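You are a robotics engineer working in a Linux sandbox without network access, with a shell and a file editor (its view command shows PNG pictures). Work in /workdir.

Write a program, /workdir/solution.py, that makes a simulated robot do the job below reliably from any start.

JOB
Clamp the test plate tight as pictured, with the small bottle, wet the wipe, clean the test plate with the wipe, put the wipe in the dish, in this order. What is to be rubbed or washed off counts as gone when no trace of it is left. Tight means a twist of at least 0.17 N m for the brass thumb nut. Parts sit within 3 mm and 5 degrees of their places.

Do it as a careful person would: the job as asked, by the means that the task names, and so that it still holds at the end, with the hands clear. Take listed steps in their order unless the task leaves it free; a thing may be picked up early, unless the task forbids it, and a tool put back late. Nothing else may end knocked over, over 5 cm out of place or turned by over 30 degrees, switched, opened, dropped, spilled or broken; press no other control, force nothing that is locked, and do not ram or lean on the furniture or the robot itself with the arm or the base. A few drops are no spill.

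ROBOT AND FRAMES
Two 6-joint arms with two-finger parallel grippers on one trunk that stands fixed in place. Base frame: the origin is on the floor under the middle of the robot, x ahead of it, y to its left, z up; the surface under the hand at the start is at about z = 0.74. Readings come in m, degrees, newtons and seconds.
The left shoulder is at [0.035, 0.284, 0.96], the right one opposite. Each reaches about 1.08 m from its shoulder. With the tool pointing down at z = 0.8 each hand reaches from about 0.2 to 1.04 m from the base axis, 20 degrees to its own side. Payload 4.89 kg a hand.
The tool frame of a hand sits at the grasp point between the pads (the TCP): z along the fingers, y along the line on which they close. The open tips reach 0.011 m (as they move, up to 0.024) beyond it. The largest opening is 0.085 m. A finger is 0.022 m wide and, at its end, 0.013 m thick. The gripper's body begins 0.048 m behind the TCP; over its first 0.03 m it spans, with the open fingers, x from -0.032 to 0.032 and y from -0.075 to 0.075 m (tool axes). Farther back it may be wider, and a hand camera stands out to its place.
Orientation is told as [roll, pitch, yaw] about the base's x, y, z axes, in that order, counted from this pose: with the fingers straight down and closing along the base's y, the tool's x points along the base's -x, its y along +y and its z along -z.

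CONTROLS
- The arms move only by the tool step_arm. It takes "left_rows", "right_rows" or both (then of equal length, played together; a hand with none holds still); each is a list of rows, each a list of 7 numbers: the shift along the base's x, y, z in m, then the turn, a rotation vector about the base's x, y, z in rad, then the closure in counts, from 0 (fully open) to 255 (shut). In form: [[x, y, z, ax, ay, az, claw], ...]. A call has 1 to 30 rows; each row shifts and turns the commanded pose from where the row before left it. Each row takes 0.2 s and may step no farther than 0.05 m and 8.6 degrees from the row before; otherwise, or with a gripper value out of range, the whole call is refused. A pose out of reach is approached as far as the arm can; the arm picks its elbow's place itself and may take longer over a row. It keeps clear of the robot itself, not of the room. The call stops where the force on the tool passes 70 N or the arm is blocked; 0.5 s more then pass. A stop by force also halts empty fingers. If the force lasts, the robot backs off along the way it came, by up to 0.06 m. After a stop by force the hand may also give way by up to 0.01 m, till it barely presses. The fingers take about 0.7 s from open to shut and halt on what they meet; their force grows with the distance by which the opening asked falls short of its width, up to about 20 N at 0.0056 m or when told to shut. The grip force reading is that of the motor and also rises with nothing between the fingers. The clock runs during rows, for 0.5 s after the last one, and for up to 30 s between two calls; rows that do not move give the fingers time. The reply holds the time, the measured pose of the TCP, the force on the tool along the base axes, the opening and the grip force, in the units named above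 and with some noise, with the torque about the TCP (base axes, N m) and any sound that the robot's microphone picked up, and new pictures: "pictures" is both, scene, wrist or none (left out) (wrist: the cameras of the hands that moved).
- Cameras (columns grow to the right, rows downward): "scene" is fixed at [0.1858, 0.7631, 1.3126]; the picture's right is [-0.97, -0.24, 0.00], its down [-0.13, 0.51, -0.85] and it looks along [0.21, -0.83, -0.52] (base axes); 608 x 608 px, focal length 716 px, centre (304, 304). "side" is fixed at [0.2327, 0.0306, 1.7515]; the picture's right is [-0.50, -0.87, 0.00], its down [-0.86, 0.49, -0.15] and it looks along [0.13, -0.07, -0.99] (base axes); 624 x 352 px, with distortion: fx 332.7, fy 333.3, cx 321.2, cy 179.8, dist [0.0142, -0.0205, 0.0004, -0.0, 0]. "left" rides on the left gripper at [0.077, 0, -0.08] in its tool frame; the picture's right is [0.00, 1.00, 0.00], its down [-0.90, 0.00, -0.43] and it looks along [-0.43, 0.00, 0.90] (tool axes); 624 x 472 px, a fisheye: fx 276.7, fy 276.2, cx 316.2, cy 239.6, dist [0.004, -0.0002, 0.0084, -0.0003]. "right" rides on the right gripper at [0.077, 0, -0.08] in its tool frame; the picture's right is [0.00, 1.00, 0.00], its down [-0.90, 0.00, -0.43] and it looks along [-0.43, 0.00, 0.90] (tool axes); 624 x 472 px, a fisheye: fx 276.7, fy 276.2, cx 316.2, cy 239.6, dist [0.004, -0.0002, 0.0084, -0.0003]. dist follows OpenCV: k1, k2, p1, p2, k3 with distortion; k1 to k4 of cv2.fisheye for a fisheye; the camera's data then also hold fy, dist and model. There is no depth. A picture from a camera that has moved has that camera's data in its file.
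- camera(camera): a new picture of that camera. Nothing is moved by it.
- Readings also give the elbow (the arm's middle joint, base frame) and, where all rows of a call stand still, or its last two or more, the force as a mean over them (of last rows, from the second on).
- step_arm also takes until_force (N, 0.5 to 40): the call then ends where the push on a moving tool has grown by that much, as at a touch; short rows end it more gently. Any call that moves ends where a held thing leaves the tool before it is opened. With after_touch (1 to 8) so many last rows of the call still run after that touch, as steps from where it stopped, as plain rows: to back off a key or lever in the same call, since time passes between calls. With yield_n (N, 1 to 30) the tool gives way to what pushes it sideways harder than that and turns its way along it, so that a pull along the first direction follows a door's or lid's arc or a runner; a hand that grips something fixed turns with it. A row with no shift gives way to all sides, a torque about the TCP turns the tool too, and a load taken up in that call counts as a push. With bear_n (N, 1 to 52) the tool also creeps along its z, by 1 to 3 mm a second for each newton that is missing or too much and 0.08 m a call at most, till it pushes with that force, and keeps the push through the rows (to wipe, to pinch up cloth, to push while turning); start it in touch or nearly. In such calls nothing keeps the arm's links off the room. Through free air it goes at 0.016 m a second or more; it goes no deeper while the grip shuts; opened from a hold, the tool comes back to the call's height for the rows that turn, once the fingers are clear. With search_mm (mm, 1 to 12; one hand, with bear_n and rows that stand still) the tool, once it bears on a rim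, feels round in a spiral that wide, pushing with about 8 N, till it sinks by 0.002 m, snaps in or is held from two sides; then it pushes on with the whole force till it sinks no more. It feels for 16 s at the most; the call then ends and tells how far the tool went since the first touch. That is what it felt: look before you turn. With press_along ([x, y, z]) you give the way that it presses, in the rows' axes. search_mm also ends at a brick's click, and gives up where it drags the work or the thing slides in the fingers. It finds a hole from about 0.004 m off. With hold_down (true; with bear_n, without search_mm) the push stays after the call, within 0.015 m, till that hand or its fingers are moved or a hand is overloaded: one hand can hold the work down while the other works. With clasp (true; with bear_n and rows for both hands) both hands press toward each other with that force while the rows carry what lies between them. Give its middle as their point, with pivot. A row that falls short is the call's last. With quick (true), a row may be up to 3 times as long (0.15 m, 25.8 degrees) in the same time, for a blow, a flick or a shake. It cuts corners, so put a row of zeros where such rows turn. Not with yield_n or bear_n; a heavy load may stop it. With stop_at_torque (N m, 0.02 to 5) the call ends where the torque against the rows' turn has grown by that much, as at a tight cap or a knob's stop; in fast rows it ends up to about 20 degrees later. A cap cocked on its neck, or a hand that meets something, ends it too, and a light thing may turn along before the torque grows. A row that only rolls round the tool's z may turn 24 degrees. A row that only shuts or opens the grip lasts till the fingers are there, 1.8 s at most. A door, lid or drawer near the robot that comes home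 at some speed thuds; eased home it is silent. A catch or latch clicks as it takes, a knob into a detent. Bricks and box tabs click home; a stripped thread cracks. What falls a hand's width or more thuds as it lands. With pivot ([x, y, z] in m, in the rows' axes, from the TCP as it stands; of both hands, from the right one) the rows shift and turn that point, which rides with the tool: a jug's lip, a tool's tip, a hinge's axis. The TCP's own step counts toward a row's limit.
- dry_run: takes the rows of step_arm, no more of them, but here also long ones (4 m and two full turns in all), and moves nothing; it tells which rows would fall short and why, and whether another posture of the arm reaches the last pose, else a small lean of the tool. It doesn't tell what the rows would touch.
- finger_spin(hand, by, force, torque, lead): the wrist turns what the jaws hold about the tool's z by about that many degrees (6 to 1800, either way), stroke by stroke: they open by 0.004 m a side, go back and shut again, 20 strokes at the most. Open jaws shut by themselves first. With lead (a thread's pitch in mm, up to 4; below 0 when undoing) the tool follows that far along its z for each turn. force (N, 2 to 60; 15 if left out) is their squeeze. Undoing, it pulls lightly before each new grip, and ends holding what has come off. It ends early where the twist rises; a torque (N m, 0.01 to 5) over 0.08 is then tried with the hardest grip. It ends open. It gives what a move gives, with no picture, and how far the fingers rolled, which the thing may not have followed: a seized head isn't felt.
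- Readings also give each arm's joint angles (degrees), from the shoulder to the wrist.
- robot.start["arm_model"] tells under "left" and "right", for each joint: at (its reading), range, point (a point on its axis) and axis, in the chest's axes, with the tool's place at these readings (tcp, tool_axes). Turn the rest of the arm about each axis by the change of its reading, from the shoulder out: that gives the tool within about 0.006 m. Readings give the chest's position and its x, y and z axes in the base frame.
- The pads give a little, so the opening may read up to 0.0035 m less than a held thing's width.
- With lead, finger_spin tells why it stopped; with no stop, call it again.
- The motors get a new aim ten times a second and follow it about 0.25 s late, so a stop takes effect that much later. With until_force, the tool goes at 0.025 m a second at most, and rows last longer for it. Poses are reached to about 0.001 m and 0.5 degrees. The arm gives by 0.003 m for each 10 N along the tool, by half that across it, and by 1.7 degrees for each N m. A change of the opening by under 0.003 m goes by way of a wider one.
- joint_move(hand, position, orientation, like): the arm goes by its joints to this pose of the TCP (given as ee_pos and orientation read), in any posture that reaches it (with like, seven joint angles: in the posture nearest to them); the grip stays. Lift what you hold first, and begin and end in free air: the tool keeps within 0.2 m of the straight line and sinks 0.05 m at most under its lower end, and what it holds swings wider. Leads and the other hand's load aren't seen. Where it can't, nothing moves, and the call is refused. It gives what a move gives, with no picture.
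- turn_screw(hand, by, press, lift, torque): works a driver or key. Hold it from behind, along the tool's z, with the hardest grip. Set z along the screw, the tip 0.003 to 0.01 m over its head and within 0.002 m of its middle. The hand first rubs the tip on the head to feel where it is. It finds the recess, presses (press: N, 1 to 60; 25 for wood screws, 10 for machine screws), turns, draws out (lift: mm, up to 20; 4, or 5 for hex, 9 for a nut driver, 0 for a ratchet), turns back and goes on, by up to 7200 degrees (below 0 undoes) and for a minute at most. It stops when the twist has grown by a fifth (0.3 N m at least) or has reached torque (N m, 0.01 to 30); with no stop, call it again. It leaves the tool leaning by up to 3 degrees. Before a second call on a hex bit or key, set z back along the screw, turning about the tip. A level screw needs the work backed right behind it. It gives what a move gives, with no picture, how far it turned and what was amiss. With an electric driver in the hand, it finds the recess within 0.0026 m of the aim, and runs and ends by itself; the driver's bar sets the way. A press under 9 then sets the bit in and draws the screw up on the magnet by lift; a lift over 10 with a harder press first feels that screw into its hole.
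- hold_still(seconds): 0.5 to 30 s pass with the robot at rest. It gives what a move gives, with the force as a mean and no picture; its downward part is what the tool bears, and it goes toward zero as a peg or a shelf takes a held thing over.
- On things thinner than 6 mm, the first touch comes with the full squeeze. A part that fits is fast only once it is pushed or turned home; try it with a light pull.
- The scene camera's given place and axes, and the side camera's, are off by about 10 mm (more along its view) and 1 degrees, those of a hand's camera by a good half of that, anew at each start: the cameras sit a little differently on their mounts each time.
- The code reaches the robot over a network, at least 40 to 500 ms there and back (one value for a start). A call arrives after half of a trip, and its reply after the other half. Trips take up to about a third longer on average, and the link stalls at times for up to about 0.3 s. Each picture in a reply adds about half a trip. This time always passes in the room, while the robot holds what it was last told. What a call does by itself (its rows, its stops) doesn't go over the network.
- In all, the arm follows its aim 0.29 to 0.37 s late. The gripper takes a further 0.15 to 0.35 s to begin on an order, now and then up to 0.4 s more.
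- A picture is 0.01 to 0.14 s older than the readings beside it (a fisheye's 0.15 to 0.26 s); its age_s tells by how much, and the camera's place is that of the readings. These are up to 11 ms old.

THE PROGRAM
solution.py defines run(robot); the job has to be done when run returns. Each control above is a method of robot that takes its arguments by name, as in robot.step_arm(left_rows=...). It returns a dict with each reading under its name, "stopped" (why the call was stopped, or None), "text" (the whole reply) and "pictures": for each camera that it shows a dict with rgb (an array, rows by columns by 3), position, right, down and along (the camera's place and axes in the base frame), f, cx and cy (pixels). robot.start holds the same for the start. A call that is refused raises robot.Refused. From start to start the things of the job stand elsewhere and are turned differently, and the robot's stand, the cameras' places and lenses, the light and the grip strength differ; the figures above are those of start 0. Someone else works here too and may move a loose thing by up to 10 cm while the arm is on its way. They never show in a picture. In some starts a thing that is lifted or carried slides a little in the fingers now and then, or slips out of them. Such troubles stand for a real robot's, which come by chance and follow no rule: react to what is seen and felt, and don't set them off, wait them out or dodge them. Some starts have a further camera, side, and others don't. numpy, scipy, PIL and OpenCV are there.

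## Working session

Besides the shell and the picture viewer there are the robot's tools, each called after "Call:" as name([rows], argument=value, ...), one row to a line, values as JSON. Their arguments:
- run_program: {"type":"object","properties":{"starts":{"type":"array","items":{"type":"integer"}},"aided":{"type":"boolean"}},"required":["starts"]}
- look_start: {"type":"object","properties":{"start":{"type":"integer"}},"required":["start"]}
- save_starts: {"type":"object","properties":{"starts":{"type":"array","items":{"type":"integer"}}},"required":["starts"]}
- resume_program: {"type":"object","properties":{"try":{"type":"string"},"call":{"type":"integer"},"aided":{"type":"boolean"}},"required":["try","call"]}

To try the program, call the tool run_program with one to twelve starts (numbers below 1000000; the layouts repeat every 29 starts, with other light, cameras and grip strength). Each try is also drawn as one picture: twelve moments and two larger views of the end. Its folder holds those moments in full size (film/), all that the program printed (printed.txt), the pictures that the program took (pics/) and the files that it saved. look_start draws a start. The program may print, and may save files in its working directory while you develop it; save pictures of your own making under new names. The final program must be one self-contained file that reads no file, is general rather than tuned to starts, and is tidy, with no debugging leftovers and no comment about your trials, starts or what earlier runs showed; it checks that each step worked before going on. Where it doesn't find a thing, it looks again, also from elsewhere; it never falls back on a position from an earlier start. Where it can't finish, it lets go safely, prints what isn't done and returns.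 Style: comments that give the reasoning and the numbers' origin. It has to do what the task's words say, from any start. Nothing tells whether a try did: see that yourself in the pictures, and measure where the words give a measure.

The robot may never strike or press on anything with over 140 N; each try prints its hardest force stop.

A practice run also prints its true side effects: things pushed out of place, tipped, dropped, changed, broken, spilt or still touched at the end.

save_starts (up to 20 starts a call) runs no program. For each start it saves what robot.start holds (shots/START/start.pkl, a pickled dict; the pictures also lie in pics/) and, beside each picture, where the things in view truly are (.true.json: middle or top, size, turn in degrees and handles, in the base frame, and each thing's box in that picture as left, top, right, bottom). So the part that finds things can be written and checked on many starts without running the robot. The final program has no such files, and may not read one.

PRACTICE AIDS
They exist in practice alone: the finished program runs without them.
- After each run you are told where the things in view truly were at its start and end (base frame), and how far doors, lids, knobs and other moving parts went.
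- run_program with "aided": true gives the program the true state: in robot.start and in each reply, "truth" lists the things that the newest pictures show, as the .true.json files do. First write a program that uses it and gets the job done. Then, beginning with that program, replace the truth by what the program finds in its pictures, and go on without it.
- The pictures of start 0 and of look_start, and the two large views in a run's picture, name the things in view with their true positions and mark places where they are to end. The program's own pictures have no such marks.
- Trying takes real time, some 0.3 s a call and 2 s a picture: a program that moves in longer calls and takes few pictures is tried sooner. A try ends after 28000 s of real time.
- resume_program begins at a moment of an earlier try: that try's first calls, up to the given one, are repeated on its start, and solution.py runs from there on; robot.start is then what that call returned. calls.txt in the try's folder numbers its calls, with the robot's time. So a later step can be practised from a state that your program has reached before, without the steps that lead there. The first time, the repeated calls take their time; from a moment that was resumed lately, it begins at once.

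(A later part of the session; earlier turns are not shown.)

```bash
cd /workdir; wc -l src/*.py; ls runs | tail -15; cat src/a.py src/b.py
```

```text
   144 src/a.py
   204 src/b.py
   280 src/c.py
   221 src/d.py
   386 src/e.py
   256 src/f.py
   193 src/g.py
   455 src/h.py
  2139 total
061_start88
062_start35
062_start38
063_start0
063_start1
063_start104
063_start14
063_start19
063_start2
063_start27
063_start36
063_start6
063_start8
063_start91
063_start98
"""Clamp the test plate, wet the wipe, clean the plate and put the wipe in the dish.

The clamp base is fixed to the table.  It is the frame for the whole job and the target on
which both hand cameras are calibrated.  Loose things are found by colour in top views made
from several pictures, and measured by fitting their edges to close pictures, also in the hand.
Lengths are in m and angles in degrees.  The sizes of things were measured on the parts; those
of the gripper come from its description.
"""
import contextlib
import copy
import itertools

import cv2
import numpy as np
from numpy.linalg import inv
from scipy import ndimage, spatial
from scipy.spatial.transform import Rotation

TABLE = 0.74


class Trouble(Exception):
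    """A step went wrong; it may be tried again after a new look."""


# ---------------------------------------------------------------- frames

def frame(x=0.0, y=0.0, z=0.0, yaw=0.0, pitch=0.0, roll=0.0):
    """A frame as a 4 x 4 matrix.  Its first five numbers make a pose; hands never need to roll."""
    a, b, c = np.diag(np.radians([roll, pitch, yaw]))
    return twist([x, y, z, *c]) @ twist([0, 0, 0, *b]) @ twist([0, 0, 0, *a])


def twist(v):
    """The frame of a shift v[:3] and a rotation vector v[3:] (rad)."""
    F = np.eye(4)
    F[:3, :3] = cv2.Rodrigues(np.array(v[3:], float))[0]
    F[:3, 3] = v[:3]
    return F


def step_between(A, B):
    """Shift and rotation vector, in the robot's axes, that lead from frame A to frame B."""
    return np.concatenate([B[:3, 3] - A[:3, 3], Rotation.from_matrix(B[:3, :3] @ A[:3, :3].T).as_rotvec()])


def stepped(A, step):
    B = twist(step)
    B[:3, :3] = B[:3, :3] @ A[:3, :3]
    B[:3, 3] += A[:3, 3]
    return B


def place(F, points):
    return np.asarray(points, float) @ F[:3, :3].T + F[:3, 3]


def local(F, points):
    return (np.asarray(points, float) - F[:3, 3]) @ F[:3, :3]


def yaw_of(F):
    # Read from the y axis, which stays level however the frame is pitched.
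    return np.degrees(np.arctan2(-F[0, 1], F[1, 1]))


def pose_of(F):
    return np.array([*F[:3, 3], yaw_of(F), -np.degrees(np.arcsin(F[2, 0]))])


def raised(pose, by):
    return pose + np.array([0, 0, by, 0, 0])


def at_height(pose, z):
    return raised(pose, z - pose[2])


def subdivide(poses, shift, turn):
    """The poses that follow the first one in steps of at most shift (m) and turn (degrees)."""
    out = []
    for a, b in itertools.pairwise(poses):
        count = int(np.ceil(max(np.linalg.norm((b - a)[:3]) / shift, np.linalg.norm((b - a)[3:]) / turn) - 1e-6))
        out += [a + (b - a) * (k + 1) / count for k in range(count)]
    return out


def wrap(angle, period=360.0):
    return (angle + period / 2) % period - period / 2


def apart(A, B):
    return np.hypot(*(A[:2, 3] - B[:2, 3]))


def ramp(x, low, high):
    return np.clip((x - low) / (high - low), 0, 1)


# ---------------------------------------------------------------- the gripper's shape

def claw_for(opening):
    """Closure count that gives this opening (measured on the gripper)."""
    return int(round(np.interp(opening, [0, 0.018, 0.035, 0.052, 0.085], [255, 200, 150, 100, 0])))


def tip_depth(opening):
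    """How far the fingertips reach beyond the TCP; they swing forward as they shut."""
    return np.interp(opening, [0.025, 0.035, 0.052, 0.07, 0.085], [0.024, 0.0232, 0.0208, 0.0165, 0.011])


def gripper_balls(opening):
    """The gripper as balls (x, y, z, radius) in the hand frame.

    The hand frame sits at the TCP and is parallel to the robot's axes when the orientation
    reads zero: z leads back to the wrist, the fingers close along y, the camera is at -x.
    """
    tip, pad = -tip_depth(opening), opening / 2
    balls = [(0, 0, 0.078, 0.032), (0, 0, 0.105, 0.04), (0, 0, 0.135, 0.04), (0, 0, 0.17, 0.042),
             (-0.084, 0, 0.094, 0.026), (-0.05, 0, 0.105, 0.032), (-0.035, 0, 0.135, 0.038),  # camera and bracket
             (0.035, 0, 0.1, 0.03), (0.03, 0, 0.125, 0.034)]  # the box across from it
    for side in (-1, 1):
        balls += [(x, side * (pad + 0.0065), tip + z, 0.0065)
                  for x in (-0.005, 0.005) for z in (0.005, 0.014, 0.023, 0.032, 0.041)]
        balls += [(x, side * (pad + y), tip + z, 0.011)
                  for x in (-0.007, 0.007) for y, z in ((0.011, 0.054), (0.023, 0.054))]
        balls += [(0, side * (0.046 + pad / 4), 0.062, 0.018), (0, side * 0.046, 0.085, 0.018),
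                  (0, side * (0.018 + pad / 2), tip + 0.074, 0.018)]
    return np.array(balls)


def carried(F, balls):
    return np.c_[place(F, balls[:, :3]), balls[:, 3]]


def gap(balls, blocks):
    """The least distance between balls and blocks; a block is a frame, half sizes and a rounding."""
    return min(((np.linalg.norm(np.maximum(abs(local(F, balls[:, :3])) - half, 0), axis=1) - balls[:, 3]).min()
                - radius for F, half, radius in blocks), default=1.0)


def swept(poses, balls):
    """The balls of a hand at many places on its way through the poses."""
    return np.concatenate([carried(frame(*pose), balls) for pose in [poses[0], *subdivide(poses, 0.015, 8)]])


# ---------------------------------------------------------------- pictures

class View:
    """A picture of a hand's fisheye camera."""

    def __init__(self, picture, hand, hand_frame, opening):
        self.rgb = picture["rgb"].astype(np.float32)
        self.hand, self.hand_frame, self.opening = hand, hand_frame, opening
        u, _, vt = np.linalg.svd(np.array([picture["right"], picture["down"], picture["along"]]).T)
        self.given = np.eye(4)
        self.given[:3, :3], self.given[:3, 3] = u @ vt, picture["position"]
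        self.focal = np.array([picture["f"], picture["fy"]])
        self.centre = np.array([picture["cx"], picture["cy"]])
        self.dist = picture["dist"]
        self.table_colour = None

    @property
    def camera(self):
        F = self.given @ self.hand.mount
        F[:2, 3] -= self.hand.bias
        return F

    def project(self, points, camera=None):
        p = local(self.camera if camera is None else camera, points)
        r = np.hypot(p[..., 0], p[..., 1]) + 1e-12
        t = np.arctan2(r, p[..., 2])
        t = t * np.polyval([*self.dist[::-1], 1], t * t)
        return p[..., :2] * (t / r)[..., None] * self.focal + self.centre

    def free_pixels(self, margin=0.003):
        """Mask of the pixels that are inside the lens circle and not hidden by the fingers."""
        rows, cols = self.rgb.shape[:2]
        mask = np.zeros((rows, cols), np.uint8)
        cv2.circle(mask, (cols // 2, rows // 2), int(0.48 * cols), 1, -1)
        mask[:4] = mask[-4:] = 0
        balls = gripper_balls(self.opening)
        balls = balls[balls[:, 2] < 0.09]
        centres = place(self.hand_frame, balls[:, :3])
        distance = np.linalg.norm(centres - self.camera[:3, 3], axis=1)
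        for (u, v), r in zip(self.project(centres), (balls[:, 3] + margin) / distance * self.focal[0]):
            cv2.circle(mask, (int(u), int(v)), int(r + 1), 0, -1)
        return mask

    def sample(self, pixels, image=None):
        """Colours (or the values of another image) at an array of pixels."""
        grid = pixels.astype(np.float32).reshape(-1, pixels.shape[-2], 2)
        out = cv2.remap(self.rgb if image is None else image, grid, None, cv2.INTER_LINEAR)
        return out.reshape(pixels.shape[:-1] + out.shape[2:])

    def colours(self, points):
        """Colours at world points, divided by the table's, and which of the points are seen."""
        pixels = self.project(points)
        return self.sample(pixels) / self.table_colour, self.sample(pixels, self.free_pixels()) > 0

    def balance(self, base):
        """Take the table's colour from the ground round the base, most of which is bare."""
        x, y = np.meshgrid(np.arange(-0.11, 0.26, 0.008), np.arange(-0.29, 0.42, 0.008))
        ground = np.stack([x, y, 0 * x], -1)[(abs(x) > 0.11) | (abs(y) > 0.145)]
        pixels = self.project(place(base, ground))
        rgb = self.sample(pixels)[self.sample(pixels, self.free_pixels()) > 0] + 1
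        tint = rgb / rgb.mean(1, keepdims=True)
        if self.hand.tint is None:
            self.hand.tint = np.median(tint, 0)
        bare = np.abs(tint - self.hand.tint).max(1) < 0.04
        if bare.sum() > 40:
            self.hand.brightness = np.median(rgb[bare].mean(1))
        self.table_colour = (self.hand.tint * self.hand.brightness).astype(np.float32)
        # Overexposed cloth and metal have lost their hue.  It is given back, as it is seen in the shade.
        blue, hue = self.rgb[..., 2:], self.hand.tint / self.hand.tint[2] * (0.84, 0.88, 1)
        self.rgb -= ramp(blue, 245, 254) * np.maximum(self.rgb - blue * hue, 0)


# ---------------------------------------------------------------- fitting edges

# Weights on the table-balanced (r, g, b) that are higher inside a thing than round it.
DARK, RED, BLUE, YELLOW = (-1 / 3, -1 / 3, -1 / 3), (1, -1, 0), (-1, 0, 1), (0.5, 0.5, -1)
ANY = (0, 0, 0)  # for an edge whose background may be lighter or darker


def edge_points(xy, normal, z, colour, wall=0.0, fillet=0.0):
    """Rows of: point on a top edge, level outward normal, colour weights, wall, fillet.

    Where the camera sees the wall under an edge, the outline is the wall's foot.  A wall of
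    nan means that the edge is used only where it is the outline itself.
    """
    return np.array([[*p, z, *n, 0, *colour, wall, fillet] for p, n in zip(xy, normal)])


def rectangle(x0, x1, y0, y1, z, colour, spacing=0.004, **more):
    xy, normal = [], []
    for a, b, n in (((x0, y0), (x1, y0), (0, -1)), ((x0, y1), (x1, y1), (0, 1)),
                    ((x0, y0), (x0, y1), (-1, 0)), ((x1, y0), (x1, y1), (1, 0))):
        length = np.hypot(b[0] - a[0], b[1] - a[1])
        count, corner = max(10, int(length / spacing)), min(0.2, 0.008 / length)
        xy += [np.add(a, t * np.subtract(b, a)) for t in np.linspace(corner, 1 - corner, count)]
        normal += [n] * count
    return edge_points(xy, normal, z, colour, **more)


def circle(x, y, radius, z, colour, count=32, **more):
    turn = np.linspace(0, 2 * np.pi, count, endpoint=False)
    normal = np.stack([np.cos(turn), np.sin(turn)], 1)
    return edge_points(normal * radius + (x, y), normal, z, colour, **more)


def outline(edges, F, view, blockers):
    """The edge points that this view should show, moved onto the outline (in the frame F)."""
    eye = local(F, view.camera[:3, 3])
    point, normal, wall, fillet = edges[:, :3].copy(), edges[:, 3:6], edges[:, 9], edges[:, 10]
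    facing = ((eye - point) * normal).sum(1)
    point[:, 2] -= np.where(facing > 0, np.nan_to_num(wall), 0)
    # On a rounded edge the outline lies where the ray grazes the rounding.
    graze = np.cross(point - eye, np.cross([0, 0, 1], normal))
    graze *= np.sign((graze * normal).sum(1, keepdims=True)) / np.linalg.norm(graze, axis=1, keepdims=True)
    point += fillet[:, None] * (graze - normal - [0, 0, 1])
    world = place(F, point)
    seen = view.sample(view.project(world), view.free_pixels()) > 0
    seen &= ~(np.isnan(wall) & (facing > -0.01)) & ~hidden(world, view.camera[:3, 3], blockers)
    return point[seen], normal[seen], edges[seen, 6:9]


def hidden(points, eye, blockers):
    """Which points lie behind one of the blocks."""
    out = np.zeros(len(points), bool)
    rays = points - eye
    length = (rays ** 2).sum(1)
    for F, half, radius in blockers:
        start, size = local(F, eye), np.add(half, radius + 0.001)
        near = start @ start - (rays @ (F[:3, 3] - eye)) ** 2 / length < size @ size
        ray = rays[near] @ F[:3, :3] + 1e-12
        a, b = (-size - start) / ray, (size - start) / ray
        out[near] |= np.minimum(a, b).max(1) < np.minimum(np.maximum(a, b).min(1), 1)
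    return out


def find_edges(view, F, point, normal, colour, reach):
    """Look across each edge point, up to reach to both sides, for the strongest colour step.

    Gives the pixels found, the pixel normals and which steps are clear enough to count.
    """
    pixel = view.project(place(F, point))
    along = view.project(place(F, point + 0.001 * np.cross([0, 0, 1], normal))) - pixel
    out = view.project(place(F, point + 0.001 * normal)) - pixel
    along /= np.linalg.norm(along, axis=1, keepdims=True)
    across = along[:, ::-1] * [1, -1]
    per_mm = (across * out).sum(1)
    across *= np.sign(per_mm)[:, None]
    window = np.clip(abs(per_mm) * reach * 1000, 1.5, 30)
    s = np.arange(-int(window.max()) - 5, int(window.max()) + 5.1, 0.5)
    line = pixel[:, None] + across[:, None] * s[:, None]
    rgb = sum(view.sample(line + side * along[:, None]) for side in (-1, 0, 1)) / 3 / view.table_colour
    change, s = rgb[:, :-4] - rgb[:, 4:], s[2:-2]
    step = np.where(colour.any(1, keepdims=True), (change * colour[:, None]).sum(2), abs(change).mean(2))
    best = np.where(abs(s) <= window[:, None], step, -9).argmax(1)
    near = best[:, None] + np.arange(-4, 5)
    values = np.take_along_axis(step, near, 1)
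    peak = values[:, 4]
    weight = np.clip(values - 0.5 * peak[:, None], 0, None) + 1e-9
    shift = (weight * s[near]).sum(1) / weight.sum(1)
    clear = (peak > 0.05) & (peak >= values[:, 2:7].max(1))
    return pixel + across * shift[:, None], across, clear


def fit(edges, F, views, spread, reach=0.006, blockers=()):
    """Move the frame F till the edges lie on those in the views.

    spread tells how far F may be off along and about its own axes (m, rad; zero holds it).
    Six more entries let the mount of the views' camera be fitted too.  Gives the new frame and
    the share of the visible edges that were found in place: of those that face x or of those
    that face y, whichever is less, as a bar shifted along itself still matches with its sides.
    """
    spread = np.r_[spread, np.zeros(12 - len(spread))]
    free, x = np.flatnonzero(spread), np.zeros(12)

    def misses(x, found):
        at, mount = F @ twist(x[:6]), twist(x[6:])
        return np.concatenate([((view.project(place(at, point), view.camera @ mount) - pixel) * across).sum(1)
                               for view, point, pixel, across in found])

    shown = [(view, *outline(edges, F, view, blockers)) for view in views]
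    shown = [item for item in shown if len(item[1])]
    mount_before = views[0].hand.mount
    for window in np.geomspace(reach, 0.0007, 5):
        views[0].hand.mount = mount_before @ twist(x[6:])
        steps = [find_edges(view, F @ twist(x[:6]), *rest, window) for view, *rest in shown]
        views[0].hand.mount = mount_before
        found = [(view, point[clear], pixel[clear], across[clear])
                 for (view, point, _, _), (pixel, across, clear) in zip(shown, steps)]
        if sum(len(item[1]) for item in found) < 12:
            return F, 0.0
        for _ in range(4):
            # Gauss-Newton with Cauchy weights, so that stray edges count for little.
            miss = misses(x, found)
            J = np.stack([(misses(x + 1e-5 * np.eye(12)[i], found) - miss) / 1e-5 for i in free], 1)
            weight = 1 / (1 + (miss / max(0.4, 1.5 * np.median(abs(miss)))) ** 2)
            prior = 1 / spread[free] ** 2
            x[free] -= np.linalg.solve((J.T * weight) @ J + np.diag(prior), J.T @ (weight * miss) + prior * x[free])
    views[0].hand.mount = mount_before @ twist(x[6:])
    good = np.concatenate([clear for _, _, clear in steps])
    good[good] = abs(misses(x, found)) < 1.5
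    facing = np.concatenate([normal[:, :2] for _, _, normal, _ in shown]) ** 2
    return F @ twist(x[:6]), (good @ facing / (facing.sum(0) + 1)).min()
```

```bash
cd /workdir; cat src/c.py
```

```text
# ---------------------------------------------------------------- the things of the job

class Thing:
    """A thing with its frame at the middle of its underside and x along its length.

    size is its box, tone tells from table-balanced colours how much a spot looks like it,
    edges are fitted to pictures, and blocks (middle, half sizes, rounding) stand for it when
    the hand has to keep clear.  period is the turn after which it looks the same (0: round).
    level is the height of what shows its tone, and from_above are other edges for steep views.
    fallen names the other postures in which it may land if it is dropped, each a thing of its own.
    """

    def __init__(self, name, size, tone, edges, period, blocks=None, level=None, from_above=None, fallen=()):
        self.name, self.size, self.tone, self.edges, self.period = name, np.array(size), tone, edges, period
        self.outlines = [edges] if from_above is None else [edges, from_above]
        self.shape = blocks or [((0, 0, size[2] / 2), self.size / 2, 0.0)]
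        self.level = size[2] * 0.7 if level is None else level
        self.balls = np.array([(*np.add(middle, p), radius) for middle, half, radius in self.shape for p in
                               itertools.product(*(np.linspace(-h, h, int(np.ceil(h / 0.01)) + 1) for h in half))])
        self.frame, self.hint, self.posture = None, None, "upright"
        self.models = {"upright": copy.copy(self), **dict(fallen)}

    def assume(self, posture, F):
        """The thing lies at this frame in this posture."""
        vars(self).update(vars(self.models[posture]), models=self.models, posture=posture, frame=F)

    def lose(self, near):
        """The thing's place is no longer known; it is likely to be near this frame."""
        self.assume("upright", None)
        self.hint = frame(*near[:2, 3], TABLE, yaw_of(near))

    def blocks(self, F=None):
        F = self.frame if F is None else F
        return [] if F is None else [(F @ frame(*middle), half, radius) for middle, half, radius in self.shape]

    def template(self, u, v):
        """The tone expected at these spots: 1 on the thing, 0 in a rim round it, else nan."""
        if self.period:
            outside = np.maximum(abs(u) - self.size[0] / 2, abs(v) - self.size[1] / 2)
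        else:
            outside = np.hypot(u, v) - self.size[0] / 2
        return np.where(outside < 0.012, 1 - ramp(outside, -0.001, 0.003), np.nan)

    def settle(self, F, views, blockers, reach=0.007):
        """Fit the thing where it rests, level and at the height of F; gives its frame and the fit's quality."""
        spread = [0.01, 0.01, 0, 0, 0, 0.1 * bool(self.period)]
        return max((fit(edges, F, views, spread, reach, blockers) for edges in self.outlines), key=lambda found: found[1])


class Bottle(Thing):
    """It is found by its blue cap; x points the way that the open lid hangs."""

    def settle(self, F, views, blockers, reach=0.007):
        F, quality = super().settle(F, views, blockers, reach)
        # The lid is a blue disc of the same size, but only the cap has the white shoulder all round it.
        shoulder = top_view(grey_tone, views, place(F, circle(0, 0, 0.02, 0.123, ANY)[None, :, :3]), [])
        return self.turn_to_lid(F, views), quality * np.nan_to_num(shoulder, nan=0.8).mean() ** 2

    @staticmethod
    def turn_to_lid(F, views):
        """Turn the frame so that x points where the lid, a disc leaning 50 degrees, is seen."""
        disc = place(frame(0.031, 0, 0.162, pitch=-50), circle(0, 0, 0.012, 0, ANY, 16)[:, :3])
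        turns = np.arange(0, 360, 4)
        tone = top_view(navy_tone, views, np.array([place(F @ frame(yaw=turn), disc) for turn in turns]), [])
        score = ndimage.gaussian_filter1d(np.nan_to_num(tone, nan=0.3).mean(1), 3, mode="wrap")
        return F @ frame(yaw=turns[score.argmax()])


class Plate(Thing):
    """The plate looks pale, with two blue pictures and a step wedge that tell its turn."""

    def template(self, u, v):
        tone = 0.35 * super().template(u, v)
        tone[(abs(abs(u) - 0.045) < 0.041) & (abs(v - 0.001) < 0.0335)] = 1
        tone[(abs(u + 0.02) < 0.024) & (abs(v + 0.0415) < 0.005)] = 1
        tone[np.hypot(u - 0.046, v - 0.003) < 0.031] = 0.55
        tone[(v > -0.018) & (abs(u + 0.046) < 0.5 * (0.022 - v))] = 0.4
        return tone


def chroma(rgb, weights):
    """A colour difference with the brightness divided out, so that shadows don't count."""
    return rgb @ np.array(weights, np.float32) / (rgb.mean(-1) + 0.02)


# The limits lie between the table (0) and the things: bare metal and white cloth read about
# 0.25 on BLUE, the print and the cap 0.5 to 1, the red bar 1.2 on RED, brass 1 on YELLOW.
def grey_tone(rgb):
    return ramp(chroma(rgb, BLUE), 0.04, 0.16)


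def silver_tone(rgb):
    # Green falls short of the mean of red and blue by 0.045 on the silver bar and by 0.018 on the plate.
    return grey_tone(rgb) * ramp(chroma(rgb, (0.5, -1, 0.5)), 0.018, 0.036) * (1 - ramp(chroma(rgb, BLUE), 0.33, 0.5))


def print_tone(rgb):
    return ramp(chroma(rgb, BLUE), 0.0, 0.75)


def red_tone(rgb):
    return ramp(chroma(rgb, RED), 0.35, 0.8)


def brass_tone(rgb):
    return ramp(chroma(rgb, YELLOW), 0.12, 0.45) * (1 - red_tone(rgb))


def navy_tone(rgb):
    return ramp(chroma(rgb, BLUE), 0.36, 0.54) * (1 - ramp(rgb[..., 1], 0.75, 0.9))


def dark_tone(rgb):
    return 1 - ramp(rgb.mean(-1), 0.6, 0.85)


BASE_TOP, SHEET = 0.016, 0.0006
PLATE_TOP = BASE_TOP + SHEET
NUT_SEAT = PLATE_TOP + 0.013
STUD_X, STUD_Y, STUD_TOP = 0.054, 0.060, 0.037
PIN_X, PIN_Y, PIN_TOP = -0.063, 0.11, 0.0275
CAP = (-1, 0, 0.7)  # blue, and darker than the white shoulder
HOLE = (0.5, 0, -1)  # a hole is darker or, with the table behind it, less blue than the metal


def make_base():
    studs = [((STUD_X, y, STUD_TOP / 2), (0, 0, STUD_TOP / 2 - 0.003), 0.003) for y in (-STUD_Y, STUD_Y)]
    pins = [((PIN_X, y, PIN_TOP / 2), (0, 0, PIN_TOP / 2 - 0.003), 0.003) for y in (-PIN_Y, PIN_Y)]
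    # The foot lies in its own shadow, so only the rounded top edges are used.
    edges = rectangle(-0.1003, 0.1003, -0.1353, 0.1353, BASE_TOP, DARK, wall=np.nan, fillet=0.0025)
    return Thing("base", (0.2, 0.27, BASE_TOP), dark_tone, edges, 180,
                 [((0, 0, BASE_TOP / 2), (0.1, 0.135, BASE_TOP / 2), 0)] + studs + pins, BASE_TOP)


def make_plate():
    # The lip stands along the +y edge, next to the holes.
    edges = np.concatenate([rectangle(x0, x1, -0.0327, 0.0343, SHEET, BLUE, 0.003)
                            for x0, x1 in ((-0.086, -0.004), (0.004, 0.086))])
    edges = edges[(abs(edges[:, 0] - 0.046) > 0.021) | (edges[:, 4] < 0.5)]  # the flower reaches the rim
    wedge = rectangle(-0.06, 0.0035, -0.0466, -0.0367, SHEET, BLUE, 0.003)
    rim = rectangle(-0.1, 0.1, -0.075, 0.075, SHEET, BLUE, 0.008)
    edges = np.concatenate([edges, wedge[wedge[:, 4] < -0.5], rim[rim[:, 4] < 0.5]]
                           + [circle(x, STUD_X, 0.0036, SHEET, HOLE, 16) for x in (-STUD_Y, STUD_Y)])
    return Plate("plate", (0.2, 0.15, 0.018), print_tone, edges, 360,
                 [((0, 0, 0), (0.1, 0.075, SHEET / 2), 0), ((0, 0.075, 0.009), (0.1, SHEET / 2, 0.009), 0)], SHEET)


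def make_head_bar():
    # Its side walls mirror the table, so the top edges count from every side.  Top and bottom are alike.
    edges = np.concatenate([rectangle(-0.095, 0.095, -0.011, 0.011, 0.013, ANY)]
                           + [circle(x, 0, 0.0034, 0.013, DARK, 20) for x in (-STUD_Y, STUD_Y)])
    on_side = Thing("silver bar", (0.19, 0.013, 0.022), silver_tone,
                    rectangle(-0.095, 0.095, -0.0065, 0.0065, 0.022, ANY), 180)
    return Thing("silver bar", (0.19, 0.022, 0.013), grey_tone, edges, 180, fallen={"on its side": on_side})


def make_tail_bar():
    def bar(width, height, *sockets, fallen=()):
        edges = rectangle(-0.1198, 0.1198, 0.0002 - width / 2, width / 2 - 0.0002, height, RED, wall=height)
        edges = np.concatenate([edges] + [circle(x, 0, 0.003, height, DARK, 32) for x in sockets])
        return Thing("red bar", (0.24, width, height), red_tone, edges, 180, fallen=fallen)

    return bar(0.018, 0.015, fallen={"on its side": bar(0.015, 0.018), "on its back": bar(0.018, 0.015, -PIN_Y, PIN_Y)})


def make_nut():
    """A knurled disc, 24.4 mm wide and 10.2 mm thick, on a collar 14 mm wide and 4 mm high."""
    def flat(top, fallen=()):
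        edges = np.r_[circle(0, 0, 0.0122, top, YELLOW, 40, wall=0.0102), circle(0, 0, 0.0038, 0.0142, DARK, 16)]
        return Thing("nut", (0.025, 0.025, 0.015), brass_tone, edges, 0, [((0, 0, 0.0075), (0, 0, 0), 0.0125)], fallen=fallen)

    # On its rim, the frame lies under the disc's middle and x points to the collar.
    rim = [edge_points([(x, 0.0122 * side)], [(0, side)], 0.0244, YELLOW, fillet=0.0122)
           for x in np.linspace(-0.004, 0.004, 8) for side in (-1, 1)]
    for x, radius, turns in ((-0.0051, 0.0122, range(-60, 61, 10)), (0.0051, 0.0122, (-60, -50, 50, 60)),
                             (0.0091, 0.007, range(-45, 46, 10))):
        rim += [edge_points([(x, y)], [(np.sign(x), 0)], 0.0122 + z, YELLOW, wall=2 * z)
                for y, z in radius * np.c_[np.sin(np.radians(turns)), np.cos(np.radians(turns))]]
    on_rim = Thing("nut", (0.014, 0.025, 0.025), brass_tone, np.concatenate(rim), 360, [((0, 0, 0.0122), (0, 0, 0), 0.0125)])
    return flat(0.0142, {"on its rim": on_rim, "on its head": flat(0.0102)})


def make_bottle():
    blocks = [((0, 0, 0.06), (0, 0, 0.05), 0.025), ((0, 0, 0.137), (0, 0, 0), 0.02),
              ((0.031, 0, 0.162), (0, 0, 0), 0.019)]
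    # From aside the foot of the cap's wall stands out; from above, its top.
    foot, top = (circle(0, 0, 0.016, 0.147, CAP, 40, wall=wall) for wall in (0.017, 0))
    return Bottle("bottle", (0.034, 0.034, 0.175), navy_tone, foot, 0, blocks, 0.141, top)


def make_wipe():
    return Thing("wipe", (0.076, 0.076, 0.005), grey_tone,
                 rectangle(-0.038, 0.038, -0.038, 0.038, 0.005, BLUE, wall=0.003), 90)


def make_dish():
    walls = [((x * 0.061, y * 0.051, 0.011), (0.004 if x else 0.065, 0.004 if y else 0.055, 0.011), 0)
             for x, y in ((1, 0), (-1, 0), (0, 1), (0, -1))]
    # The rim overhangs, so that in steep views its near side is an outline too.
    far_rim, rim = (rectangle(-0.065, 0.065, -0.055, 0.055, 0.022, BLUE, wall=wall) for wall in (np.nan, 0))
    return Thing("dish", (0.13, 0.11, 0.022), grey_tone, far_rim, 180, walls, from_above=rim)


# ---------------------------------------------------------------- searching

def top_view(tone, views, points, blockers):
    """The mean tone over the views at a grid of world points; nan where none sees them."""
    total, weights = 0.0, 0.0
    for view in views:
        rgb, seen = view.colours(points)
        seen &= ~hidden(points.reshape(-1, 3), view.camera[:3, 3], blockers).reshape(seen.shape)
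        # Flat views smear whatever has height, so steep ones count most; under 20 degrees not at all.
        ray = view.camera[:3, 3] - points
        steep = ray[..., 2] / np.linalg.norm(ray, axis=-1)
        weight = np.where(seen & (steep > 0.34), steep ** 8, 0)
        total, weights = total + weight * tone(rgb), weights + weight
    return np.where(weights > 0, total / (weights + 1e-12), np.nan)


def likely_places(thing, views, area, blockers, cell, doubtful=None):
    """Slide and turn the thing's template over a top view; gives the three best (score, frame).

    area is a frame on the surface and the x and y limits of the search in it.  Where
    doubtful(x, y) is true, bare table doesn't count against the thing.
    """
    F, (x0, x1), (y0, y1) = area
    x, y = np.meshgrid(np.arange(x0, x1, cell), np.arange(y0, y1, cell), indexing="ij")
    tone = top_view(thing.tone, views, place(F, np.stack([x, y, 0 * x + thing.level], -1)), blockers)
    if doubtful:
        tone[doubtful(x, y) & (tone < 0.15)] = np.nan
    seen = np.isfinite(tone).astype(np.float32)
    tone = np.nan_to_num(tone).astype(np.float32)
    half = int(np.hypot(*thing.size[:2]) / 2 / cell) + 6
    a, b = np.mgrid[-half:half + 1, -half:half + 1] * cell

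    def correlate(image, kernel):
        return cv2.filter2D(image, -1, kernel.astype(np.float32), borderType=cv2.BORDER_CONSTANT)

    turns = np.arange(0, thing.period or 1, 4)
    scores = []
    for turn in np.radians(turns):
        t = thing.template(a * np.cos(turn) + b * np.sin(turn), b * np.cos(turn) - a * np.sin(turn))
        w = np.isfinite(t) / np.isfinite(t).sum()
        variance, t = np.nanvar(t), np.nan_to_num(t)
        error = correlate(tone ** 2, w) - 2 * correlate(tone, w * t) + correlate(seen, w * t * t)
        # 1 is a perfect match and 0 no better than a plain surface; what is hidden proves nothing.
        match = 1 - error / np.maximum(correlate(seen, w), 0.05) / variance
        scores.append(match * np.sqrt(abs(correlate(seen, t / t.sum()))))
    scores, out = np.array(scores), []
    for _ in range(3):
        k, i, j = np.unravel_index(scores.argmax(), scores.shape)
        out.append((scores[k, i, j], F @ frame(x[i, j], y[i, j], 0, turns[k])))
        alike = abs(wrap(turns - turns[k], thing.period or 360)) < 30
        scores[alike, max(i - 6, 0):i + 7, max(j - 6, 0):j + 7] = -1
    return out


def cloth_patches(rgb, ground, seen):
    """Masks of the patches of cloth colour in a top view (2 mm cells) where it differs from an earlier one.

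    The colour alone won't do: metal has much the same.  The wipe covers 30 to 58 square cm.
    """
    rgb, ground = (ndimage.gaussian_filter(image, (1, 1, 0)) for image in (rgb, ground))
    mask = seen & (abs(rgb - ground).max(-1) > 0.04) & (abs(chroma(rgb, BLUE) - 0.19) < 0.1) & (rgb.mean(-1) > 0.55)
    mask = ndimage.binary_closing(ndimage.binary_opening(mask, iterations=2), iterations=4)
    labels, count = ndimage.label(ndimage.binary_fill_holes(mask))
    return [labels == k + 1 for k in range(count) if 8 < (labels == k + 1).sum() * 0.04 < 80]


def search(thing, views, area, blockers, cell=0.003, doubtful=None):
    """How well the thing's look and edges match the views at best (0: nowhere), and its frame there."""
    best = 0.0, None
    for score, F in likely_places(thing, views, area, blockers, cell, doubtful):
        if score > 0.35:
            F, quality = thing.settle(F, views, blockers, 2.5 * cell)
            if quality > 0.3 and score * quality > best[0]:
                best = score * quality, F
    return best
```

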